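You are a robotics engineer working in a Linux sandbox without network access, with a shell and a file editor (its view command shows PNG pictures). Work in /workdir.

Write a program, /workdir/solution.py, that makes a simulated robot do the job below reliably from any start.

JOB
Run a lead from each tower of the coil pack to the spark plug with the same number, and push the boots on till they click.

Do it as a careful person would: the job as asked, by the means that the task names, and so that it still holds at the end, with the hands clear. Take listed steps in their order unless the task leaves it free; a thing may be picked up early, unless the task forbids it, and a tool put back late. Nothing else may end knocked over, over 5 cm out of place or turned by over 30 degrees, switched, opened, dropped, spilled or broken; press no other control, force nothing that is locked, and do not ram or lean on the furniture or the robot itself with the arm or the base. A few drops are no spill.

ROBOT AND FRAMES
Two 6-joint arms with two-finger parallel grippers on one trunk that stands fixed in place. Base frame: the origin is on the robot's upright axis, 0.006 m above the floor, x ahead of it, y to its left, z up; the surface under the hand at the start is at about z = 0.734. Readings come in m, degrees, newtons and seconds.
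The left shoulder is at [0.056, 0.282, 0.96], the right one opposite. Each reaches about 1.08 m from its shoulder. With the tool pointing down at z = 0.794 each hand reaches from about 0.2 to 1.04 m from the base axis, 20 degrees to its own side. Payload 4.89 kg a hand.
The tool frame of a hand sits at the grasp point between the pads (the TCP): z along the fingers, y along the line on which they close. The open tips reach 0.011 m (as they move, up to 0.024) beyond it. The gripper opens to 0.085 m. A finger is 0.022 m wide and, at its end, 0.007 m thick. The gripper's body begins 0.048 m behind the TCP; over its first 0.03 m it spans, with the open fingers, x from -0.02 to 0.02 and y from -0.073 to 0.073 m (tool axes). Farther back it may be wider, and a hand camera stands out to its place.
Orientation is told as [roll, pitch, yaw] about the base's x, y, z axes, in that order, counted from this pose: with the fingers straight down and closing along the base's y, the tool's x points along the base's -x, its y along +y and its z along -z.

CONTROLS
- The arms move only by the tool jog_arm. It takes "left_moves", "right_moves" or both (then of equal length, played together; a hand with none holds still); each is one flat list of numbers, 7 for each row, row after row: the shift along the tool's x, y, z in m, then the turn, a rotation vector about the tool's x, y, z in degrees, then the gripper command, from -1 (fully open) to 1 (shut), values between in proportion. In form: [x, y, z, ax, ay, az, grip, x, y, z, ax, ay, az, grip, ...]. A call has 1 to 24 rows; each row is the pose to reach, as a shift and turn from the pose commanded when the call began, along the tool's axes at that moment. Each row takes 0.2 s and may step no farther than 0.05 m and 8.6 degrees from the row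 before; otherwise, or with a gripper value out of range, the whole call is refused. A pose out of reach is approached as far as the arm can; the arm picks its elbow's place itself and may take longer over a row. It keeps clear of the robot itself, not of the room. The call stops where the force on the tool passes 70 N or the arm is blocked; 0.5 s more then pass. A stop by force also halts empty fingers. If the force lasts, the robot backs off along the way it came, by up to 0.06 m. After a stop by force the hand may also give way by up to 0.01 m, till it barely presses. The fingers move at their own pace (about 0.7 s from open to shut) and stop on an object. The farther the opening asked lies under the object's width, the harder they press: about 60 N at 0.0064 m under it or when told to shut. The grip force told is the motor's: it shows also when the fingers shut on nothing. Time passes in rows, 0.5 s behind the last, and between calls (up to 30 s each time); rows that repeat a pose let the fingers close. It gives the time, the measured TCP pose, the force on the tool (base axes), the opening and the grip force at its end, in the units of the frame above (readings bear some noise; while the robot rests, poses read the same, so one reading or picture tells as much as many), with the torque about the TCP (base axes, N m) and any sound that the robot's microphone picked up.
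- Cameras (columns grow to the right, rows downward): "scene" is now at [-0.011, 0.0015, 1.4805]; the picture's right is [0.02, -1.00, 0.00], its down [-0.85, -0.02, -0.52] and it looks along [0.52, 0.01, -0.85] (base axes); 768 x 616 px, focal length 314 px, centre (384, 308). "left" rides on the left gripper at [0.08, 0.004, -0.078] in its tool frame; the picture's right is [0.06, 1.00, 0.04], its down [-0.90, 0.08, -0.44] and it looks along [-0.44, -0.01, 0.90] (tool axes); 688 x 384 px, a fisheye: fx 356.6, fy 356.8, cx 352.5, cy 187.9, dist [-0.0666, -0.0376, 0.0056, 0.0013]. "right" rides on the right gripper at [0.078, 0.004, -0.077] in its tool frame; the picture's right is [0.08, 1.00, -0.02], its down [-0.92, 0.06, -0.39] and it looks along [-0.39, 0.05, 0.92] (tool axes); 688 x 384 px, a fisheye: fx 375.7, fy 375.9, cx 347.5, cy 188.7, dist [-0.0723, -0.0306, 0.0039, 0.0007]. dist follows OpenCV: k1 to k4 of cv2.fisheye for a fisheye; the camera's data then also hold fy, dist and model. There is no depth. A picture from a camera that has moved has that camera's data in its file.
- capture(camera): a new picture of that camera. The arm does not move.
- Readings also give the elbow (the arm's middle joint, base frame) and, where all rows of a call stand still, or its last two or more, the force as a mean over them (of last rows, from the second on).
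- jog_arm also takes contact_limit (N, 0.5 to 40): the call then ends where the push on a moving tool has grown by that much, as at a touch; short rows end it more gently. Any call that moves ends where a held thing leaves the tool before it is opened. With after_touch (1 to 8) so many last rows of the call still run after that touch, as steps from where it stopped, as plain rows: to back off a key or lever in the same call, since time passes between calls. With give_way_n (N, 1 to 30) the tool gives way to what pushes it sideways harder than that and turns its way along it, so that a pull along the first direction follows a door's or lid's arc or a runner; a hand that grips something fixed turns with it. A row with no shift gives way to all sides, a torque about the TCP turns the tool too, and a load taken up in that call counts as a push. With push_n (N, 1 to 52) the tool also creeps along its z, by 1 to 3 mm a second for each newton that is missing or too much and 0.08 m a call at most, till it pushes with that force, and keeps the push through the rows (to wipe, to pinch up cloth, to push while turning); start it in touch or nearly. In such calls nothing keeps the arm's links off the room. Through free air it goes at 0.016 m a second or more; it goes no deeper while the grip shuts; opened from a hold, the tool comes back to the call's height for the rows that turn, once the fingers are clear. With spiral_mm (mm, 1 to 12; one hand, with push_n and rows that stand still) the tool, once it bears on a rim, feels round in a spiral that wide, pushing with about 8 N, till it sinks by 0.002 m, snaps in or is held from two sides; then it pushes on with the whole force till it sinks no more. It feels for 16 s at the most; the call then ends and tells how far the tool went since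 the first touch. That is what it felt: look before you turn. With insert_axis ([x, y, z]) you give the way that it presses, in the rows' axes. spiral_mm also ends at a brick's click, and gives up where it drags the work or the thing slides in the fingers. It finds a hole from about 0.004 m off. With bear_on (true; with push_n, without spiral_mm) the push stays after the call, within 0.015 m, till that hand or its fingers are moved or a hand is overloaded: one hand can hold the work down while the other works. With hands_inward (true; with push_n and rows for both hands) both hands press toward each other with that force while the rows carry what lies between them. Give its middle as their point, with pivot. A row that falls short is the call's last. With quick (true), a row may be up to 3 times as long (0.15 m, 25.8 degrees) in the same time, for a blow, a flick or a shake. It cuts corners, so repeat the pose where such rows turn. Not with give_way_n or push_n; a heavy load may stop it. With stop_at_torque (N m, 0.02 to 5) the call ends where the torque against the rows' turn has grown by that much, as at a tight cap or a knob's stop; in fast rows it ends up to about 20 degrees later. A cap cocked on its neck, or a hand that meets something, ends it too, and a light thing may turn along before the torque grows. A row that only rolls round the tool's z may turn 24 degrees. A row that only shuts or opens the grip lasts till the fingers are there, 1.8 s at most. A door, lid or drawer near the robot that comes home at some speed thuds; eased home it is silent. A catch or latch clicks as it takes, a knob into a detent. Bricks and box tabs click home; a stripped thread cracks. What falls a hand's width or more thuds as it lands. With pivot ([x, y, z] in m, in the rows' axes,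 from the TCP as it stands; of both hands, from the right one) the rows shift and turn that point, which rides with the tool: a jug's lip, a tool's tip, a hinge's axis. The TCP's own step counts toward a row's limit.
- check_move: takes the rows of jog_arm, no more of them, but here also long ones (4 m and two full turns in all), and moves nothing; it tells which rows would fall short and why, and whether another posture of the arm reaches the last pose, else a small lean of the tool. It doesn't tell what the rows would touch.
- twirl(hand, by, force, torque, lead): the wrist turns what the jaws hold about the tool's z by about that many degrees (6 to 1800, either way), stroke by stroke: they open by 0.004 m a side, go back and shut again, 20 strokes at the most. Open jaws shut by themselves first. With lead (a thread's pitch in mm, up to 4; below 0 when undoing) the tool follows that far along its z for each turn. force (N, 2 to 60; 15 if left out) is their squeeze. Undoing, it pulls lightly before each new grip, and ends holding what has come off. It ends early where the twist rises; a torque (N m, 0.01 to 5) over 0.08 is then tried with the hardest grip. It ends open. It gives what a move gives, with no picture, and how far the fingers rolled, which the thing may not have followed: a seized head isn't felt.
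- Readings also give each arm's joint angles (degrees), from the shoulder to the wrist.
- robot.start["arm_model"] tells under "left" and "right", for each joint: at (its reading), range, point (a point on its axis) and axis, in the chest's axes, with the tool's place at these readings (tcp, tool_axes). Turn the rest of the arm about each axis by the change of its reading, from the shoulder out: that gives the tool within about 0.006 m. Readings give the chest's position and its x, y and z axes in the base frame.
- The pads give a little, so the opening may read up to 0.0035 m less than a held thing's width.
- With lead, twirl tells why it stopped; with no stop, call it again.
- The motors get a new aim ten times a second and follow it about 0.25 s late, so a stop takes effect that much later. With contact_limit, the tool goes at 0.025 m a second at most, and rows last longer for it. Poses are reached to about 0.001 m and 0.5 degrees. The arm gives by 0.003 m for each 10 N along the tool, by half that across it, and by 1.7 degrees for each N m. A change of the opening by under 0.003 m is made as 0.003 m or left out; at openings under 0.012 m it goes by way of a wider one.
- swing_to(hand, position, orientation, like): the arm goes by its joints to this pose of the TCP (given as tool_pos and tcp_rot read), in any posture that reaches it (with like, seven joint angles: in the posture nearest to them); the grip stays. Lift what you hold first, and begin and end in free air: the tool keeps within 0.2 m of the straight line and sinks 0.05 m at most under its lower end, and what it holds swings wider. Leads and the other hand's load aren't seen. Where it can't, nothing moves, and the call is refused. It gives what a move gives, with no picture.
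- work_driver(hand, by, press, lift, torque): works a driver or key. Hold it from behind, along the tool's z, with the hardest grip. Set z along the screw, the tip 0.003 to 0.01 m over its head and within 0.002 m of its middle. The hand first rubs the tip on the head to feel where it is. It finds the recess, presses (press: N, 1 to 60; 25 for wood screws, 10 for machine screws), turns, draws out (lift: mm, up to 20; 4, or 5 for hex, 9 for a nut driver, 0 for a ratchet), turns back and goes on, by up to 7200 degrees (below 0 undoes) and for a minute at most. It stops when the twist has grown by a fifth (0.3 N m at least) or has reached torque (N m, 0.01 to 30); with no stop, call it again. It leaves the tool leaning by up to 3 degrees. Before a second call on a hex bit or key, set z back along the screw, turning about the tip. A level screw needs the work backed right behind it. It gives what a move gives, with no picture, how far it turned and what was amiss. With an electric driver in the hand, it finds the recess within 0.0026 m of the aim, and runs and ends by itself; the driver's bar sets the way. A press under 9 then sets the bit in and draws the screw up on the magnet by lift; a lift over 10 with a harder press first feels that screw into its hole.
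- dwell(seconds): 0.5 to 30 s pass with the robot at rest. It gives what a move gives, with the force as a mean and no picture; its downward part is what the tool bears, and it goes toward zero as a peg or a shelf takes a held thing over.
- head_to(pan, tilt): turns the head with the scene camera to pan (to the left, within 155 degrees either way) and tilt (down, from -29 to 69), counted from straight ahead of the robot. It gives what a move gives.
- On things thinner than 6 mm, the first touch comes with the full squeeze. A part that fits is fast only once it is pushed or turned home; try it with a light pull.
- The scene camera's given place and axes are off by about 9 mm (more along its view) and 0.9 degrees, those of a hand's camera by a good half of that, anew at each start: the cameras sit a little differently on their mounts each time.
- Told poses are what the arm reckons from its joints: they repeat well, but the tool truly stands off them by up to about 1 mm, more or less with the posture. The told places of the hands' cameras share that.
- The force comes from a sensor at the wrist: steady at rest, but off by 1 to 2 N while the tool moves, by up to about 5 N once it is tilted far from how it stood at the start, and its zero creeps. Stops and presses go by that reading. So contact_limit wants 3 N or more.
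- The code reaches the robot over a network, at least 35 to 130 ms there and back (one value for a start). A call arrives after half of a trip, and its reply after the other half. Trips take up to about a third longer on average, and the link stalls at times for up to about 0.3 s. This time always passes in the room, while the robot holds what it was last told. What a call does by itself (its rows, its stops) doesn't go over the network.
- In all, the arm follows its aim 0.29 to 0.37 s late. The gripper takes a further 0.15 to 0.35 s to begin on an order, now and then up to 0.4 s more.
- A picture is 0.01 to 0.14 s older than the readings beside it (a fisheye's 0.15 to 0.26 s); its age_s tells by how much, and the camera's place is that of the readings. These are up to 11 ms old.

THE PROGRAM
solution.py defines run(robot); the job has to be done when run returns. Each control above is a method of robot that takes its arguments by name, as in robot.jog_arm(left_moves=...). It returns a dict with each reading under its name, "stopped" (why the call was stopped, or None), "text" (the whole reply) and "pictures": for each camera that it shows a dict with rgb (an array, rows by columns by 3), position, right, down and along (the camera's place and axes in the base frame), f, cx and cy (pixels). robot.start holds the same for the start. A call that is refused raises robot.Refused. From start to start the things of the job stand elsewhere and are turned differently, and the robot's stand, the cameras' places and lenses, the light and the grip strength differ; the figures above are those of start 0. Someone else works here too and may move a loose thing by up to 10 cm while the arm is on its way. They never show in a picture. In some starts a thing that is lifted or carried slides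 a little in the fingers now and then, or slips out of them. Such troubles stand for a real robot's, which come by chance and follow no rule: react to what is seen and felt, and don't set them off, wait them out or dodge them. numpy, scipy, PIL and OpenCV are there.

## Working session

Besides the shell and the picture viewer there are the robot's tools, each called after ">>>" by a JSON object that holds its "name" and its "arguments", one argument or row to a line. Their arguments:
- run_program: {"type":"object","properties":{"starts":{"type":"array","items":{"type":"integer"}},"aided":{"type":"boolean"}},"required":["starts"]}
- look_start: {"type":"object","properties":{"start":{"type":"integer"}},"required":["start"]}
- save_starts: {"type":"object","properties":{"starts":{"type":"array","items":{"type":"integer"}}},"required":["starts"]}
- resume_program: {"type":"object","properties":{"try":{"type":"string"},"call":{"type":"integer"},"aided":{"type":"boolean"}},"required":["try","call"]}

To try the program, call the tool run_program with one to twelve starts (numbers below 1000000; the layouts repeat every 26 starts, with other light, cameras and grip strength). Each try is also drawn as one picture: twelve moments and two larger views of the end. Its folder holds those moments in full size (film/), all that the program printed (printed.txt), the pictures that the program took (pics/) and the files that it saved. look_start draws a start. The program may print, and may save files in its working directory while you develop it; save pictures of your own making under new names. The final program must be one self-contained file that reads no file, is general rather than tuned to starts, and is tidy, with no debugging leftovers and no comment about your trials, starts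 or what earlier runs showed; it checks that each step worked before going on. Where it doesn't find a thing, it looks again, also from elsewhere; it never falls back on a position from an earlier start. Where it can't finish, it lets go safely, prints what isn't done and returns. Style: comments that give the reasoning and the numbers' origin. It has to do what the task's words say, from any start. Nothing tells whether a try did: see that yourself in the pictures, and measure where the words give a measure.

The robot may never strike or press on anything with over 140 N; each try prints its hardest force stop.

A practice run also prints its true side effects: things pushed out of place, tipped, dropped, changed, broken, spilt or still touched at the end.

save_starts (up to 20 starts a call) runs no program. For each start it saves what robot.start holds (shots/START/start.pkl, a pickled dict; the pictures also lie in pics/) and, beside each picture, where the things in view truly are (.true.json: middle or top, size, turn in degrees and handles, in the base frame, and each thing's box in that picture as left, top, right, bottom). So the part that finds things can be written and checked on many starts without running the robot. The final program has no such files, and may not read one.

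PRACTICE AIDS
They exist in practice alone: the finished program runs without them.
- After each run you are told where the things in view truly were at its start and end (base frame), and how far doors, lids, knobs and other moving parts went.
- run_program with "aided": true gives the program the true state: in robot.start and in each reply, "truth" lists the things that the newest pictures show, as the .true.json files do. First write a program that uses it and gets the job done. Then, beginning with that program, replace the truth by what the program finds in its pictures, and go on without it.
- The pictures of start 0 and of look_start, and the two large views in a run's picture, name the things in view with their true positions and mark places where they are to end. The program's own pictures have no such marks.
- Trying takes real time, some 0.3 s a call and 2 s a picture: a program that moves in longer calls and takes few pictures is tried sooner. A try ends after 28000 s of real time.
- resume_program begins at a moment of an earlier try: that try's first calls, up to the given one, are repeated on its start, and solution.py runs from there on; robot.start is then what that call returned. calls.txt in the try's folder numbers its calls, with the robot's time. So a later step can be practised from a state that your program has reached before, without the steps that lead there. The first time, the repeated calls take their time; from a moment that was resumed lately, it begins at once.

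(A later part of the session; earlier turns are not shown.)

```bash
cd /workdir && wc -l parts/*.py && cat parts/10_head.py parts/20_rig.py
```

```text
  189 parts/10_head.py
  181 parts/20_rig.py
  142 parts/30_engine.py
   81 parts/35_labels.py
  248 parts/40_boots.py
  149 parts/45_leads.py
  326 parts/50_plan.py
  518 parts/60_work.py
 1834 total
"""Fit the four plug leads between the coil pack and the spark plugs.

Outline
  1. The head camera finds the engine roughly. That fixes the "bench frame", in which all else is
     reckoned: origin on the bench under the middle of the cylinder head's front face, x into that
     face (the way a boot is pushed), y to the left, z up. Lengths are in m, angles in degrees.
  2. Both hand cameras are calibrated on the bench's stains. They then measure and read the number
     labels, which give the places of the plugs and towers (both called "posts" below).
  3. Round by round the hand cameras survey the leads. A boot that the fingers can't get at is
     first moved to a free place. Then each hand takes one boot of a lead, a light pull proves that
     they belong together, and both boots are pushed on till they click and tried with a light pull.
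"""
import collections
import copy
import functools
import itertools

import cv2
import numpy as np
from scipy import ndimage, sparse
from scipy.optimize import least_squares, linear_sum_assignment
from scipy.sparse.csgraph import dijkstra
from scipy.spatial import cKDTree
from scipy.spatial.transform import Rotation

HANDS = ("left", "right")           # the left hand serves the plugs, the right hand the towers
SIDE = {"left": 1, "right": -1}
OTHER = {"left": "right", "right": "left"}
POST_NAME = {"left": "plug", "right": "tower"}
X, Y, Z = np.eye(3)

# Sizes of the parts, measured in calibrated close-up pictures. Places are always found anew.
ROW_MIDDLE = {"left": 0.0, "right": -0.32}      # y of the middle of each row of posts
MIDDLE = -0.16                                  # and of the two rows together
ROW_PITCH = {"left": 0.08, "right": 0.04}
LABEL_SIZE = {"left": (0.024, 0.024), "right": (0.023, 0.021)}
LABEL_OVER_POST = {"left": 0.031, "right": 0.0275}
POST_HEIGHT = 0.060
POST_TIP = 0.049                    # a post's tip stands this far out of the labelled face
POST_SEAT = 0.0205                  # and the mouth of a seated boot this far
CABLE_LENGTHS = (0.329, 0.487)      # one lead is short, three are long
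CABLE_RADIUS = 0.0035
BOOT_RADIUS = 0.009
BOOT_HALF = 0.025                   # half a boot's length

# The gripper, from the robot's description.
FULL_OPEN = 0.085
RELEASE_OPEN = 2 * BOOT_HALF + 0.006    # no boot can wedge itself askew in this opening
FINGER_HALF_WIDTH = 0.011
FINGER_THICKNESS = 0.007
TOOL_DOWN = np.diag([-1.0, 1.0, -1.0])


class GiveUp(Exception):
    """The job can't be carried on."""


# ---------------------------------------------------------------------------------------------
# Geometry and cameras
# ---------------------------------------------------------------------------------------------

def norm(v):
    return np.linalg.norm(v, axis=-1)


def unit(v):
    return np.asarray(v, float) / (norm(v)[..., None] + 1e-12)


def turn(roll=0.0, pitch=0.0, yaw=0.0):
    return Rotation.from_euler("xyz", [roll, pitch, yaw], degrees=True).as_matrix()


def tool_axes(roll=0.0, pitch=0.0, yaw=0.0):
    """The tool's axes as columns. At yaw 0 its -x points ahead and its camera is behind it."""
    return turn(roll, pitch, yaw) @ TOOL_DOWN


def drawn_back(position, axes, lift):
    """A tool pose drawn back along the fingers till it is `lift` higher."""
    return position + lift * axes[:, 2] / axes[2, 2], axes


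def raised(poses, by):
    return {hand: (position + by * Z, axes) for hand, (position, axes) in poses.items()}


def heading(v):
    return np.degrees(np.arctan2(v[1], v[0]))


def wrap(angle):
    return (angle + 180.0) % 360.0 - 180.0


def level_grid(xs, ys, z):
    gx, gy = np.meshgrid(xs, ys, indexing="ij")
    return np.stack([gx, gy, np.full_like(gx, z)], -1)


def peak(score):
    """Height and place (row, column, between pixels) of a map's maximum; 0 if that is on its rim."""
    r, c = np.unravel_index(score.argmax(), score.shape)
    if not (0 < r < score.shape[0] - 1 and 0 < c < score.shape[1] - 1):
        return 0.0, np.array([r, c], float)
    shift = [0.5 * (a - b) / min(a - 2 * m + b, -1e-9)
             for a, m, b in (score[r - 1:r + 2, c], score[r, c - 1:c + 2])]
    return score[r, c], np.array([r, c]) + shift


class Camera:
    """A picture with its lens and its pose (axes: right, down, along, as columns)."""

    def __init__(self, name, data):
        self.name = name
        self.rgb = np.asarray(data["rgb"])
        self.pos = np.array(data["position"], float)
        u, _, vt = np.linalg.svd(np.array([data["right"], data["down"], data["along"]], float).T)
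        self.axes = u @ vt
        self.focal = np.array([data["f"], data.get("fy", data["f"])])
        self.centre = np.array([data["cx"], data["cy"]])
        self.dist = np.array(data["dist"], float) if data.get("model") == "fisheye" else None

    def remounted(self, error):
        """The same picture from a camera shifted and turned (radians) along its own axes."""
        other = copy.copy(self)
        other.pos = self.pos + self.axes @ error[:3]
        other.axes = self.axes @ Rotation.from_rotvec(error[3:]).as_matrix()
        return other

    def in_frame(self, origin, axes):
        other = copy.copy(self)
        other.pos = (self.pos - origin) @ axes
        other.axes = axes.T @ self.axes
        return other

    def _stretch(self, angle):
        k, a2 = self.dist, angle * angle
        return 1 + a2 * (k[0] + a2 * (k[1] + a2 * (k[2] + a2 * k[3])))

    def project(self, points):
        q = (np.asarray(points, float) - self.pos) @ self.axes
        if self.dist is None:
            return q[..., :2] / np.maximum(q[..., 2:], 1e-3) * self.focal + self.centre
        radius = norm(q[..., :2]) + 1e-12
        angle = np.arctan2(radius, q[..., 2])
        # Past the picture's rim (1.15 rad) the lens polynomial would fold back, so it is held.
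        scale = angle * self._stretch(np.minimum(angle, 1.15)) / radius
        return q[..., :2] * scale[..., None] * self.focal + self.centre

    def sample(self, image, points):
        """The values of an image of this camera's size where the given points appear."""
        return read_pixels(image, self.project(points))


def read_pixels(image, pixels):
    """Interpolated values at an array of pixels (column, row); zero outside the image."""
    flat = pixels.reshape(-1, pixels.shape[-2], 2).astype(np.float32)
    values = cv2.remap(image, flat, None, cv2.INTER_LINEAR)
    return values.reshape(pixels.shape[:-1] + image.shape[2:])


def finger_reach(opening):
    """How far the tips stand beyond the TCP: they swing on 57 mm links from 0.011 to 0.024."""
    return np.sqrt(0.057 ** 2 - (opening / 2 - 0.006) ** 2) - 0.033


def gripper_boxes(opening):
    """The gripper as boxes (low corner, high corner) in tool axes: pads, links and body."""
    tip, gap = finger_reach(opening), opening / 2
    knuckle = 0.063 + 0.12 * opening
    middle = (gap + 0.033 + knuckle) / 2
    half = [(FINGER_HALF_WIDTH, gap, gap + FINGER_THICKNESS, tip - 0.038, tip),
            (0.008, gap, gap + 0.014, tip - 0.038, tip - 0.012),
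            (0.020, min(gap, 0.03), gap + 0.033, tip - 0.055, tip - 0.038),
            (0.020, 0.005, middle, tip - 0.070, tip - 0.055),
            (0.020, 0.0, knuckle, -0.090, tip - 0.070)]
    boxes = [((-0.053, -0.040, -0.200), (0.040, 0.040, -0.078))]
    for x, y0, y1, z0, z1 in half:
        boxes += [((-x, y0, z0), (x, y1, z1)), ((-x, -y1, z0), (x, -y0, z1))]
    return np.array(boxes)


def box_points(low, high, step):
    """Points spread through a box, its corners included."""
    ticks = [np.linspace(a, b, int(np.ceil((b - a) / step)) + 1) for a, b in zip(low, high)]
    return np.stack(np.meshgrid(*ticks), -1).reshape(-1, 3)


# ---------------------------------------------------------------------------------------------
# The robot, seen from the bench frame
# ---------------------------------------------------------------------------------------------

class Rig:
    MAX_ROWS = 24

    def __init__(self, robot):
        self.robot = robot
        self.reply = robot.start
        self.origin, self.axes = np.zeros(3), np.eye(3)     # the bench frame in the base frame
        self.opening = {hand: FULL_OPEN for hand in HANDS}  # as commanded
        self.aim = {}                                       # where each TCP is told to be
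        self.clicks = 0                                     # how many have been heard so far
        self.mount_error = {name: np.zeros(6) for name in HANDS + ("scene",)}
        self.told_mount = {
            hand: Camera(hand, robot.start["pictures"][hand]).in_frame(*self.pose(hand))
            for hand in HANDS}

    def shift_frame(self, origin, yaw):
        """Move the working frame to a place and heading given in the present one."""
        self.origin = self.origin + self.axes @ origin
        self.axes = self.axes @ turn(yaw=yaw)

    def pose(self, hand):
        position = (np.array(self.reply[hand + "_tool_pos"]) - self.origin) @ self.axes
        return position, self.axes.T @ tool_axes(*self.reply[hand + "_tcp_rot"])

    def force(self, hand):
        return np.array(self.reply[hand + "_ft_force"]) @ self.axes

    def width(self, hand):
        return self.reply[hand + "_grip_width"]

    def mount(self, hand):
        """The hand's camera in tool axes."""
        return self.told_mount[hand].remounted(self.mount_error[hand])

    def raw_picture(self, name):
        return Camera(name, self.robot.capture(camera=name)["pictures"][name])

    def corrected(self, raw):
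        return raw.remounted(self.mount_error[raw.name]).in_frame(self.origin, self.axes)

    def picture(self, name):
        return self.corrected(self.raw_picture(name))

    def rest(self, seconds=0.5):
        self.reply = self.robot.dwell(seconds=seconds)

    def _as_moves(self, rows):
        return {hand + "_moves": [float(value) for row in hand_rows
                                  for value in (*row, 1 - 2 * self.opening[hand] / FULL_OPEN)]
                for hand, hand_rows in rows.items()}

    def jog(self, rows, **options):
        """Play rows of (shift, turn) for each hand named; True if nothing stopped them."""
        self.reply = self.robot.jog_arm(**self._as_moves(rows), **options)
        self.clicks += any(line.startswith("heard") and ("snap" in line or "click" in line)
                           for line in self.reply["text"].splitlines())
        return not self.reply["stopped"]

    def _way_to(self, hand, goal):
        position, axes = self.pose(hand)
        twist = Rotation.from_matrix(axes.T @ goal[1]).as_rotvec(degrees=True)
        return np.r_[(goal[0] - position) @ axes, twist]

    def _part_way(self, hand, goal, share):
        position, axes = self.pose(hand)
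        way = share * self._way_to(hand, goal)
        return position + axes @ way[:3], axes @ Rotation.from_rotvec(way[3:], True).as_matrix()

    def move(self, goals, step=0.04, settle=0, **options):
        """Move the hands together in straight lines to {hand: (position, axes)}.

        `step` is the longest row; turns are slowed in proportion, down to 3 degrees a row.
        `settle` rows at rest follow. True if the hands got there and nothing stopped them.
        """
        self.aim = {hand: aim for hand, aim in self.aim.items() if hand not in goals}
        step_turn = np.clip(step * 300, 3.0, 8.0)
        left_over = np.inf
        while True:
            ways = {hand: self._way_to(hand, goal) for hand, goal in goals.items()}
            if left_over <= self.MAX_ROWS:
                return all(norm(way[:3]) < 0.008 and norm(way[3:]) < 4 for way in ways.values())
            count = max(1, *(int(np.ceil(max(norm(way[:3]) / step, norm(way[3:]) / step_turn)))
                             for way in ways.values()))
            if count >= left_over:
                return False        # no nearer than before the last call: out of reach
            shares = np.minimum(np.arange(1, count + settle + 1) / count, 1)[:self.MAX_ROWS]
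            if not self.jog({hand: np.outer(shares, way) for hand, way in ways.items()}, **options):
                return False
            left_over = count

    def travel(self, goals, **options):
        """Like move, but round the zone under each shoulder that the hand can't enter."""
        for _ in range(3):
            margin, share = min((self.reach_margin(hand, *self._part_way(hand, goal, share)), share)
                                for hand, goal in goals.items() for share in (0.25, 0.5, 0.75))
            if margin > 0:
                break
            if not self.move({hand: self.within_reach(hand, *self._part_way(hand, goal, share), 0.02)
                              for hand, goal in goals.items()}, **options):
                return False
        return self.move(goals, **options)

    def nudge(self, hand, shift, rows=1):
        """Shift the hand's aim. Against something fixed, that changes the force, not the place."""
        aim = self.aim.get(hand, self.pose(hand)[0]) + shift
        way = np.r_[shift @ self.pose(hand)[1], 0, 0, 0]
        went = self.jog({hand: np.outer(np.arange(1, rows + 1) / rows, way)})
        self.aim[hand] = aim if went else self.pose(hand)[0]     # after a stop the arm gives way
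        return went

    def relax(self, hand):
        """After nudges, bring the aim back to where the hand is, which takes the force off."""
        self.nudge(hand, self.pose(hand)[0] - self.aim[hand], rows=3)

    def set_opening(self, openings):
        self.opening.update(openings)
        self.jog({hand: np.zeros((2, 6)) for hand in openings})

    def shoulder(self, hand):
        """Where the arm's first two joint axes meet."""
        start = self.robot.start
        in_base = np.add(start["chest position"], start["arm_model"][hand]["point"][0])
        return (in_base - self.origin) @ self.axes

    def reach_margin(self, hand, position, axes):
        """How far tool places (one or many, same axes) lie inside the arm's working range.

        Link lengths are those of the arm model; the inner limits were probed with check_move.
        """
        wrist = position - 0.242 * axes[:, 2] - self.shoulder(hand)
        radius = np.maximum(norm(wrist[..., :2]), 0.135)
        azimuth = np.arctan2(wrist[..., 1], wrist[..., 0]) + SIDE[hand] * np.arcsin(0.134 / radius)
        lean = np.arctan2(np.cos(azimuth) * axes[0, 2] + np.sin(azimuth) * axes[1, 2], -axes[2, 2])
        out = np.sqrt(radius ** 2 - 0.134 ** 2) - 0.1 * np.cos(lean)
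        span = np.hypot(out, wrist[..., 2] - 0.1 * np.sin(lean))
        # Low down, the knuckles, the body and the camera have to stay ahead of the base plate.
        bulges = np.array([(0, 0.066, -0.06), (0, -0.066, -0.06), (-0.053, 0, -0.08),
                           (0.105, 0, -0.07)]) @ axes.T
        ahead = self.origin[0] + position @ self.axes[0] + (bulges @ self.axes[0]).min()
        off_base_plate = np.maximum(ahead - 0.152, position[..., 2] - 0.11)
        # The last joint turns 175 degrees either way; a degree to spare counts as 2 mm.
        roll = 0.002 * (172 - np.abs(heading(-axes[:, 0]) - np.degrees(azimuth)))
        return np.min([0.812 - span, span - 0.16, out - 0.09, off_base_plate, roll], axis=0)

    def within_reach(self, hand, position, axes, margin=0.01):
        """The pose itself if it is in reach, else the nearest toward or away from the shoulder."""
        outward = unit((position - self.shoulder(hand)) * (1, 1, 0))
        choices = position + np.outer(sorted(np.arange(-30, 31) / 100, key=abs), outward)
        return choices[np.argmax(self.reach_margin(hand, choices, axes) > margin)], axes

    def viewing_pose(self, hand, eye, tilt, yaw):
        """The tool pose that puts the camera at or near `eye`, looking `tilt` up from plumb."""
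        mount = self.mount(hand)
        own_tilt = np.degrees(np.arctan2(-mount.axes[0, 2], mount.axes[2, 2]))
        axes = tool_axes(pitch=own_tilt - tilt, yaw=yaw)
        return self.within_reach(hand, np.asarray(eye) - axes @ mount.pos, axes)

    def look(self, views):
        """Raw pictures from {hand: (eye, tilt, yaw)}."""
        # Pictures are up to 0.26 s old, so two rows at rest come before them.
        goals = {hand: self.viewing_pose(hand, *view) for hand, view in views.items()}
        if not self.travel(goals, settle=2):
            self.rest()
        return [self.raw_picture(hand) for hand in views]

    def clear_view(self, hand, opening):
        """1 where the hand's camera sees past its own fingers and inside its picture circle."""
        mount = self.mount(hand)
        rows, columns = np.indices(mount.rgb.shape[:2])
        radius = norm((np.stack([columns, rows], -1) - mount.centre) / mount.focal)
        mask = (radius < 0.88).astype(np.uint8)
        for low, high in gripper_boxes(opening)[1:]:
            pixels = mount.project(box_points(low - 0.002, high + 0.002, 0.01))
            cv2.fillConvexPoly(mask, cv2.convexHull(pixels.astype(np.int32)), 0)
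        return mask.astype(np.float32)
```

```bash
cd /workdir && cat parts/45_leads.py parts/50_plan.py
```

```text
class Lead:
    """A cable's course (points 5 mm apart) from left to right, and its boots (None if unseen)."""

    def __init__(self, course, boots):
        order = 1 if course[0, 1] > course[-1, 1] else -1
        run = np.r_[0, np.cumsum(norm(np.diff(course[::order, :2], axis=0)))]
        marks = np.linspace(0, run[-1], int(run[-1] / 0.005) + 2)
        self.course = np.column_stack([np.interp(marks, run, c) for c in course[::order].T])
        self.length = run[-1]
        self.boots = dict(zip(HANDS, boots[::order]))
        # The centres of the left and the right boot; an unseen one continues the cable.
        self.ends = np.array([
            boot.centre if boot else course[0] + BOOT_HALF * unit(course[0] - course[:8][-1])
            for boot, course in zip(self.boots.values(), (self.course, self.course[::-1]))])
        left, right = (np.linspace(tail, 2 * end - tail, 11)[1:]
                       for end, tail in zip(self.ends, self.course[[0, -1]]))
        self.line = np.vstack([left[::-1], self.course, right])     # from mouth to mouth
        self.age = 0        # for how many rounds it has lain like this

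    def whole(self):
        """The lead itself, or if one end is out of sight, the longest that it might be."""
        hidden = [end for end, boot in zip((0, -1), self.boots.values()) if boot is None]
        if len(hidden) != 1 or self.length > CABLE_LENGTHS[1]:
            return self
        course = self.course[::1 if hidden[0] else -1]
        beyond = course[-1] + (CABLE_LENGTHS[1] - self.length) * unit(course[-1] - course[0])
        return Lead(np.vstack([course, beyond]), (*filter(None, self.boots.values()), None))

    def shares_a_boot_with(self, other):
        return any(a and b and norm(a.centre - b.centre) < 0.01
                   for a in self.boots.values() for b in other.boots.values())

    def lies_under(self, other):
        """Whether the other lead lies on this one anywhere.

        Where they meet, the upper one is higher, but by hardly more than the map's noise. So it
        counts for as much as a cable's thickness which of them was laid down later.
        """
        gap, nearest = cKDTree(other.line[:, :2]).query(self.line[:, :2])
        offset = other.line[nearest] - self.line
        side = np.cross(unit(np.gradient(self.line, axis=0)), offset)[:, 2]
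        for run in ndimage.find_objects(ndimage.label(gap < 0.035)[0]):
            apart = np.abs(side[run]) > 0.008
            higher = offset[run][apart, 2].sum() / max(apart.sum(), 1) \
                + 2 * CABLE_RADIUS * np.sign(self.age - other.age)
            crosses = side[run].min() < -0.004 and side[run].max() > 0.004
            if gap[run].min() < 0.008 and higher > (0 if crosses else 0.001):
                return True
        return False

    def misfit(self, covered, bench):
        """How unlike a real lead this is: by its length, by gaps in the cable, and by kinks."""
        gap = 0.005 * np.sum(bench.read(covered, self.course) < 0.3)
        stretch = np.min(np.abs(self.length - np.array(CABLE_LENGTHS)))
        ways = [-boot.axis for boot in [self.boots["left"]] if boot]
        ways += list(np.diff(self.course[::4], axis=0))
        ways += [boot.axis for boot in [self.boots["right"]] if boot]
        bends = wrap(np.diff([heading(way) for way in ways]))
        self.info = (round(self.length, 3), round(gap, 3), round(np.sum((bends / 40) ** 2), 1))
        return 2 * np.log1p((stretch / 0.008) ** 2) + gap / 0.01 + np.sum((bends / 40) ** 2)


class Tracer:
    """Follows cables through the map as cheapest paths."""

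    def __init__(self, bench, boots):
        self.bench = bench
        # A cable may run on unseen under a boot or under the engine.
        self.covered = np.maximum(cv2.GaussianBlur(bench.cable, (0, 0), 1.0),
                                  np.float32(0.35) * (bench.grid[..., 0] > 0))
        for boot in boots:
            self.covered = np.maximum(self.covered,
                                      np.float32(0.35) * boot.covers(bench.grid + boot.centre * Z))
        near = ndimage.distance_transform_edt(bench.cable < 0.5) * bench.CELL < 0.035
        self.points = bench.grid[near]
        self.on_cable = bench.cable[near] > 0.5
        self.tree = cKDTree(self.points)
        toll = 1 + 12 * (1 - self.covered[near]) ** 2
        a, b = self.tree.query_pairs(2.3 * bench.CELL, output_type="ndarray").T
        self.graph = sparse.csr_matrix((norm(self.points[a] - self.points[b]) * (toll[a] + toll[b]),
                                        (a, b)), shape=(len(toll),) * 2)

    def _paths_from(self, point):
        return dijkstra(self.graph, directed=False, indices=self.tree.query(point * (1, 1, 0))[1],
                        return_predecessors=True)

    def course(self, start, end):
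        before = self._paths_from(start)[1]
        nodes = [self.tree.query(end * (1, 1, 0))[1]]
        while before[nodes[-1]] >= 0:
            nodes.append(before[nodes[-1]])
        course = np.vstack([start, self.points[nodes[::-1]], end])
        heights = self.bench.read(self.bench.height * (self.bench.cable > 0.3), course)
        course[:, 2] = np.maximum(ndimage.median_filter(heights, 9), CABLE_RADIUS)
        return ndimage.gaussian_filter1d(course, 1.5, axis=0, mode="nearest")

    def stray(self, leads):
        """Which nodes lie on cable that none of these leads accounts for."""
        known = np.vstack([lead.course for lead in leads] + [X]) * (1, 1, 0)
        return self.on_cable & (cKDTree(known).query(self.points)[0] > 0.015) \
            & (self.points[:, 0] > -0.31) & (self.points[:, 1] < 0.4)

    def farthest(self, start, among):
        """The far end of the cable that begins here; each gap on the way counts against a node."""
        gain = norm(self.points - start) - self._paths_from(start)[0] / 8
        return self.points[np.argmax(np.where(among, gain, gain - 1))]


def find_leads(bench, boots, finished, barred):
    """Pair the boots up into leads, so that all of them together fit the map best.

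    `finished` holds pairs of boots that are known to be joined. `barred(a, b)` tells whether a
    pull has shown two boots not to be. Returns the finished leads and the others.
    """
    tracer = Tracer(bench, boots + [boot for pair in finished for boot in pair])
    fitted = [Lead(tracer.course(a.tail, b.tail), (a, b)) for a, b in finished]
    options = {}
    for a, b in itertools.combinations(boots, 2):
        if not barred(a, b):
            lead = Lead(tracer.course(a.tail, b.tail), (a, b))
            options[a, b] = (lead.misfit(tracer.covered, bench), lead)

    @functools.cache
    def best(rest):
        if not rest:
            return 0.0, []
        cost, leads = best(rest[1:])
        choices = [(cost + 10, leads)]      # the price of leaving a boot unpaired
        for other in rest[1:]:
            if (rest[0], other) in options:
                own_cost, lead = options[rest[0], other]
                cost, leads = best(tuple(boot for boot in rest[1:] if boot is not other))
                choices.append((cost + own_cost, leads + [lead]))
        return min(choices, key=lambda choice: choice[0])

    leads = list(best(tuple(boots))[1])
    # Where a boot is hidden under the engine, its cable is followed as far as it shows.
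    single = [boot for boot in boots if not any(boot in lead.boots.values() for lead in leads)]
    for boot in single + [None]:
        stray = tracer.stray(fitted + leads)
        if stray.sum() > 100 and len(fitted + leads) < 4:
            inmost = tracer.points[stray][np.argsort(tracer.points[stray, 1])[stray.sum() // 2]]
            start = boot.tail if boot else tracer.farthest(inmost, stray)
            lead = Lead(tracer.course(start, tracer.farthest(start, stray)), (boot, None))
            if lead.length > 0.1:
                leads.append(lead)
    return fitted, leads


# ---------------------------------------------------------------------------------------------
# Planning: where to take hold, and what to move where
# ---------------------------------------------------------------------------------------------

class Grip:
    """A hand's pose for taking a boot or, with boot=None, the cable at `point`.

    The thing runs along `yaw`, and so does the tool's -x. From there the tool is turned by `tilt`:
    it leans sideways, leans away from its camera, and stands askew.
    """

    def __init__(self, hand, point, yaw, tilt=(0, 0, 0), boot=None):
        self.hand, self.point, self.yaw, self.tilt, self.boot = hand, point, yaw, tilt, boot
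        self.axes = tool_axes(*np.add(tilt, (0, 0, yaw)))
        self.opening = (0.025 if boot else 0.016) \
            + 2 * FINGER_HALF_WIDTH * abs(np.tan(np.radians(tilt[2])))
        # The tips go 6.5 mm past the thing's middle, or as far as the bench lets them.
        corner = np.abs(self.axes[2, :2]) @ (FINGER_HALF_WIDTH, self.opening / 2 + FINGER_THICKNESS)
        past = min(0.0065, (point[2] - max(corner, 0.0005)) / -self.axes[2, 2])
        self.position = point + self.axes[:, 2] * (past - finger_reach(self.opening))

    def pose(self, lift=0.0):
        return drawn_back(self.position, self.axes, lift)

    def pose_at(self, place, swing):
        """The pose that holds the thing over another place, turned, with a boot 3 mm in the air."""
        point = np.r_[place[:2], BOOT_RADIUS + 0.003]
        return point + turn(yaw=swing) @ (self.position - self.point), turn(yaw=swing) @ self.axes


# What to do with a lead ("fit", "carry", "hoist" or "drag"), by which grips, and to which poses.
Step = collections.namedtuple("Step", "action lead grips poses")


def side_by_side(grips):
    """Whether there is room for both hands at once, with their cameras, from fingers to wrists."""
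    return all((grips["left"].pose(lift)[0] - grips["right"].pose(lift)[0])[1] > 0.25
               for lift in (0.0, 0.25))


@functools.cache
def hand_points(opening, lens):
    """Points all through the gripper and its camera's housing, in tool axes."""
    housing = np.add(lens, [(-0.02, -0.02, -0.03), (0.025, 0.02, 0.01)])
    return np.vstack([box_points(*box, 0.012) for box in (*gripper_boxes(opening), housing)])


class Zone:
    """The patch of bench between some points and the engine, rounded out to a convex shape."""
    OUTWARD = np.transpose([turn(yaw=yaw)[:, 0] for yaw in range(90, 271, 10)])

    def __init__(self, points):
        self.bounds = (np.vstack(points) @ self.OUTWARD).max(0)

    def clearance(self, points):
        """How far points lie outside; below 0 inside."""
        return (points @ self.OUTWARD - self.bounds).max(-1)


class Scene:
    """What one survey showed."""
    LOOP_HEIGHT = 0.025     # cable above this height hangs in the air

    def __init__(self, rig, posts, edges, cable, fitted, loose, misses):
        """`fitted` is {number: lead}; `cable` holds points on all the cable that was seen."""
        self.rig, self.posts, self.edges, self.loose = rig, posts, edges, loose
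        self.fitted = list(fitted.values())
        self.misses = np.reshape(misses, (-1, 3))
        traced = np.vstack([lead.line for lead in self.fitted + loose] + [X])
        self.stray = cable[cKDTree(traced[:, :2]).query(cable[:, :2])[0] > 0.009]
        # The posts and the fitted leads overhang part of the bench. Each further lead will bow
        # out like half an ellipse, 0.12 m beyond its boots.
        tips = [post - POST_TIP * X for post in posts.values()]
        self.overhead = tips + [lead.line for lead in self.fitted]
        angles = np.linspace(0, np.pi, 40)[:, None]
        self.bows = {}
        for number in set(DIGITS) - set(fitted):
            plug, tower = (posts[hand, number] for hand in HANDS)
            self.bows[number] = (plug + tower) / 2 + (plug - tower) / 2 * np.cos(angles) \
                - (POST_SEAT + 2 * BOOT_HALF + 0.12 * np.sin(angles)) * X
        self.under_posts, self.covered = Zone(tips), Zone(self.overhead)
        self.needed = Zone(self.overhead + list(self.bows.values()))

    def number_for(self, lead):
        """The short lead spans only the nearest pair of posts, so no other may take that pair."""
        numbers = sorted(DIGITS, key=lambda n: norm(self.posts["left", n] - self.posts["right", n]))
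        numbers = numbers[:1] if lead.length < np.mean(CABLE_LENGTHS) else numbers[1:]
        return next((number for number in numbers if number in self.bows), None)

    # ----- how the leads lie -----

    def obstacles(self, lead):
        """All cable but this lead's, as points on its middle line; a boot counts as three strands."""
        strands = level_grid(np.linspace(-0.018, 0.023, 10), (-0.0055, 0, 0.0055), 0.0055)
        others = [other for other in self.fitted + self.loose if other is not lead]
        return np.vstack([self.stray, X] + [other.course for other in others]
                         + [boot.place(strands.reshape(-1, 3))
                            for other in others for boot in other.boots.values() if boot])

    def riders(self, lead):
        """The loose leads that would be lifted along with this one."""
        return {other for other in self.loose if other is not lead and lead.lies_under(other)}

    def trapped(self, lead):
        return any(lead.lies_under(other) for other in self.fitted)

    def on_the_edge(self, lead):
        return lead.line[:, 0].min() < self.edges[0] + 0.005

    def in_the_way(self, lead, zone):
        """Whether this lead would be shut in if fitted leads were to overhang the zone."""
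        free = all(self.grip_on(lead, hand) for hand in HANDS)
        return zone.clearance(lead.ends if free else lead.line).min() < 0.03

    def way_out(self, lead, zone, hand):
        """How far the hand, from where it is, can draw the lead toward the robot and out of a zone."""
        position, axes = self.rig.pose(hand)
        spot = lead.line[norm((lead.line - position) * (0.1, 1, 0)).argmin()]
        way = 0.0
        while zone.clearance(lead.line + (position[0] - spot[0] - way) * X).min() < 0.025 \
                and self.rig.reach_margin(hand, position - (way + 0.01) * X, axes) > 0.004:
            way += 0.01
        return way

    # ----- taking hold -----

    def misses_near(self, point):
        return np.sum(norm(self.misses - point) < 0.02)

    def reachable(self, hand, position, axes, opening):
        """Whether the arm gets there with gripper and camera 4 mm clear of the engine."""
        way_in = np.array([drawn_back(position, axes, lift)[0] for lift in (0, 0.03, 0.06, 0.1)])
        if self.rig.reach_margin(hand, way_in, axes).min() < 0.004:
            return False
        low, high = engine_boxes().swapaxes(0, 1)
        own_points = hand_points(opening, tuple(self.rig.told_mount[hand].pos)) @ axes.T
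        for points in way_in[:, None] + own_points:
            points = points[points[:, 0] > -POST_TIP - 0.004, None]
            if np.all((points > low - 0.004) & (points < high + 0.004), axis=-1).any():
                return False
        return True

    def crowded(self, grip, obstacles):
        """Whether a finger would land on other cable, or a hanging cable be lifted along."""
        along, across, _ = np.abs((obstacles - grip.point) @ turn(yaw=grip.yaw)).T
        under = (along < FINGER_HALF_WIDTH + CABLE_RADIUS + 0.001) \
            & (across < grip.opening / 2 + FINGER_THICKNESS + CABLE_RADIUS) \
            & (obstacles[:, 2] > grip.point[2] - 0.012)
        over = (along < 0.03) & (across < 0.035) \
            & (obstacles[:, 2] > max(self.LOOP_HEIGHT, grip.point[2]))
        return np.sum(under | over) > 1

    def grip_on(self, lead, hand):
        """The grip by which the hand can fit its end of the lead, other leads apart; or None."""
        boot = lead.boots[hand]
        if boot is None or abs(boot.axis[2]) > 0.25 or self.misses_near(boot.centre) >= 2 \
                or abs(heading(boot.axis) - 90 * SIDE[hand]) > 100 \
                or self.covered.clearance(boot.centre) < 0 and self.trapped(lead):
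            return None
        grip = Grip(hand, boot.centre, heading(boot.axis), boot=boot)
        return grip if self.reachable(hand, *grip.pose(), grip.opening) else None

    def fitting_grips(self, lead):
        """{hand: grip} on both boots, if the lead can be fitted as it lies; else None."""
        grips, obstacles = {hand: self.grip_on(lead, hand) for hand in HANDS}, self.obstacles(lead)
        free = all(grip and not self.crowded(grip, obstacles) for grip in grips.values())
        return grips if free and side_by_side(grips) else None

    def handle_for(self, lead, hand):
        """(strain, grip): the hand's best hold on a lead, as near its own end as can be."""
        course = lead.course[::SIDE[hand]]
        spots = [(0.04 + 0.005 * k, course[k], heading(course[k - 3] - course[k + 3]), None)
                 for k in range(4, len(course) - 4)]
        spots += [(0.0 if end == hand else lead.length, boot.centre, heading(boot.axis), boot)
                  for end, boot in lead.boots.items() if boot]
        obstacles, trapped, options = self.obstacles(lead), self.trapped(lead), []
        for distance, point, yaw, boot in spots:
            unsure = self.misses_near(point) + (point[2] > self.LOOP_HEIGHT) + (not lead.boots[hand])
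            strain = distance + 0.15 * unsure \
                + 0.5 * self.crowded(Grip(hand, point, yaw, boot=boot), obstacles) \
                + 0.5 * (trapped and self.covered.clearance(point) < 0.02)
            # Reaching over 0.45 m across, the arms would begin to meet.
            strain += max(0.0, SIDE[hand] * (self.rig.shoulder(hand) - point)[1] - 0.45)
            # At a greater lean one finger meets the bench before the other pad has a hold.
            leans = np.multiply((0, 1, -1, 2, -2), 9 if boot else 4.5)
            options += [(strain + 0.003 * np.abs(tilt).sum() + 0.01 * (way * SIDE[hand] < 0),
                         point, way, tilt, boot)
                        for way in (yaw, wrap(yaw + 180))
                        for tilt in itertools.product(leans, (0, 10, 20, 30), (0, 15, -15))]
        for strain, *hold in sorted(options, key=lambda option: option[0]):
            grip = Grip(hand, *hold)
            if self.reachable(hand, *grip.pose(), grip.opening):
                return strain, grip
        return np.inf, None

    # ----- finding room -----

    def drawback(self, lead, lines, zone, spared):
        """By how much (m) each of many places of a lead's line falls short of being a good one.

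        Its boots have to be free to take and outside the zone, and it must not lie on the leads
        that are to be `spared`.
        """
        front, right = self.edges
        places = np.concatenate([lines[:, [5, -6]], lines[:, ::4]], axis=1)     # the boots first
        x, y, _ = places.T
        others = [other for other in self.loose if other is not lead]
        cables, boots, spared = (
            cKDTree(np.vstack(points + [X])[:, :2]).query(places[..., :2], distance_upper_bound=0.04)[0]
            for points in ([self.obstacles(lead)], [other.ends for other in others],
                           [other.line for other in others if other in spared]))
        wishes = [2 * (0.025 - cables.min(1)), 5 * np.maximum(0.025 - cables, 0).mean(1),
                  6 * (0.025 - spared.min(1))]
        needs = [1.5 * (front + 0.05 - x.min(0)), 1.5 * (right + 0.05 - y.min(0)),
                 y.max(0) - 0.38, x.max(0) + 0.06, 0.04 - boots.min(1)]
        for k, hand in enumerate(HANDS):
            reach = self.rig.reach_margin(hand, places[:, k] * (1, 1, 0) + 0.026 * Z,
                                          tool_axes(yaw=90 * SIDE[hand]))
            # Lying across, the gripper's body needs 0.07 m of room in front of the posts.
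            by_posts = np.min([x[k] + 0.122, 0.22 - y[k], y[k] + 0.45], axis=0)
            needs += [by_posts, 0.03 - reach, 0.05 - zone.clearance(places[:, k]),
                      0.04 - cables[:, k]]
        if zone is not self.covered:
            # A lead that has to wait had better be out of the way of all that are still to come.
            clearance = self.needed.clearance(places)
            wishes += [0.4 * (0.05 - clearance[:, :2].min(1)), -0.3 * np.minimum(clearance, 0).mean(1)]
        # Each need has some 15 mm to spare; a shortfall beyond that weighs ever more.
        needs = np.maximum(needs, 0)
        return np.maximum(wishes, 0).sum(0) + (needs + needs ** 2 / 0.015).sum(0)

    def room_for(self, lead, grips, zone, spared):
        """(drawback, the hands' poses) of the best place in which to lay a lead out straight."""
        spots = {hand: norm(lead.line - grip.point).argmin() for hand, grip in grips.items()}
        shifts = box_points((-0.26, -0.4, 0.0), (0.2, 0.4, 0.0), 0.0101)
        shifts = shifts[norm(shifts) > 0.025]
        middle, spacing, effort = lead.line.mean(0) * (1, 1, 0), 0.0048, 0.03 * norm(shifts)
        if len(grips) == 2:
            # The hands leave 30 mm of slack, so that the cable is never pulled taut.
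            steps = spots["right"] - spots["left"]
            spacing = max(0.005 * steps - 0.03, norm(grips["left"].point - grips["right"].point)) / steps
        else:
            # A single hand begins over the far end, which must not lie far across.
            hand, = grips
            across = SIDE[hand] * (self.rig.shoulder(hand) - middle - shifts)[:, 1] + lead.length / 2
            effort += 2 * np.maximum(across - 0.5, 0)
        along = spacing * (len(lead.line) // 2 - np.arange(len(lead.line)))
        options = []
        for swing in range(-32, 33, 4):
            line = middle + np.outer(along, turn(yaw=swing) @ Y)
            turns = {hand: wrap(90 + swing - heading(lead.line[k - 4] - lead.line[k + 4]))
                     for hand, k in spots.items()}
            # The wrist can't turn on through its limit, which lies half a turn from straight ahead.
            if all(abs(grip.yaw + turns[hand]) < 180 for hand, grip in grips.items()):
                poses = {hand: grip.pose_at(line[spots[hand]], turns[hand])
                         for hand, grip in grips.items()}
                costs = effort + self.drawback(lead, shifts[:, None] + line, zone, spared)
                options += zip(costs, shifts, itertools.repeat(poses))
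        for cost, shift, poses in sorted(options, key=lambda option: option[0])[:1500]:
            poses = {hand: (position + shift, axes) for hand, (position, axes) in poses.items()}
            if all(self.reachable(hand, *pose, RELEASE_OPEN) for hand, pose in poses.items()):
                return cost, poses
        return np.inf, None

    # ----- choosing the next step -----

    def moves_of(self, lead, zone, spared):
        """(cost, Step) for each way of bringing a lead to a better place."""
        grips = self.fitting_grips(lead)
        present = self.drawback(lead, lead.line[None], zone, spared)[0] if grips else np.inf
        handles = [(0.0, grips[hand]) if grips else self.handle_for(lead, hand) for hand in HANDS]
        grips = {grip.hand: grip for _, grip in handles if grip}
        holds = []
        if len(grips) == 2 and all(lead.boots.values()) and side_by_side(grips):
            # Two hands place a lead best, but what lies on it comes along. From one, it slides off.
            holds.append((0.2 * sum(strain for strain, _ in handles) + 0.2 * len(self.riders(lead)),
                          "carry", grips))
        for strain, grip in handles:
            if grip is None:
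                continue
            by_its_end = norm(grip.point - lead.ends[HANDS.index(grip.hand)]) < 0.1
            # Dragged this far out, a lead's lagging ends have just come clear of the engine.
            way = min(-0.17, np.vstack(self.overhead)[:, 0].min() - 0.04) - grip.point[0]
            if by_its_end and (way > -0.03 or self.under_posts.clearance(lead.line).min() > 0.01):
                holds.append((0.06 + 0.2 * strain, "hoist", {grip.hand: grip}))
            elif abs(way) > 0.03:
                yield 0.2 + 0.2 * strain - 0.3 * norm(lead.ends - grip.point).min(), Step(
                    "drag", lead, {grip.hand: grip}, {grip.hand: grip.pose_at(grip.point + way * X, 0)})
        for strain, action, hold in holds:
            cost, poses = self.room_for(lead.whole(), hold, zone, spared)
            if cost < present - 0.02:
                yield cost + strain, Step(action, lead, hold, poses)

    def next_step(self, impatient):
        """The Step that brings the next lead nearest to being fitted; None if there is none.

        A fitted lead hangs low over the bench and would shut in the boots under it. So the leads
        in its way are first laid elsewhere, the upper ones before those under them. So is any that
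        might slide off the bench, and last the lead itself, if its boots can't be taken as it lies.
        """
        plans = []
        for goal in self.loose:
            number = self.number_for(goal)
            zone = Zone(self.overhead + [self.bows[number]]) if number else self.needed
            grips = number and self.fitting_grips(goal)
            first = self.riders(goal) | {lead for lead in self.loose if lead is not goal and (
                self.on_the_edge(lead) or self.in_the_way(lead, zone))}
            for _ in self.loose:
                first = first.union(*map(self.riders, first))
            # Of two that take as many moves, the one nearer the engine goes first.
            plans.append((len(first) + (not grips) - goal.line[:, 0].mean(), goal, grips, first, zone))
        plans.sort(key=lambda plan: plan[0])
        log("plans", [(self.loose.index(p[1]), p[1].age, bool(p[2]), [self.loose.index(l) for l in p[3]], [self.loose.index(l) for l in self.riders(p[1])]) for p in plans])
        fits = [Step("fit", goal, grips, None) for _, goal, grips, _, _ in plans if grips]
        for _, goal, grips, first, zone in [] if impatient and fits else plans:
            if grips and not first:
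                return Step("fit", goal, grips, None)
            moves = [(cost + len(self.riders(lead)) - 0.5 * self.on_the_edge(lead), step)
                     for lead in self.loose if lead in (first or {goal})
                     for cost, step in self.moves_of(lead, self.covered if lead is goal else zone,
                                                     first | {goal})]
            log("moves", [(round(m[0], 3), self.loose.index(m[1].lead), m[1].action) for m in moves])
            if moves:
                return min(moves, key=lambda move: move[0])[1]
        return fits[0] if fits else None
```

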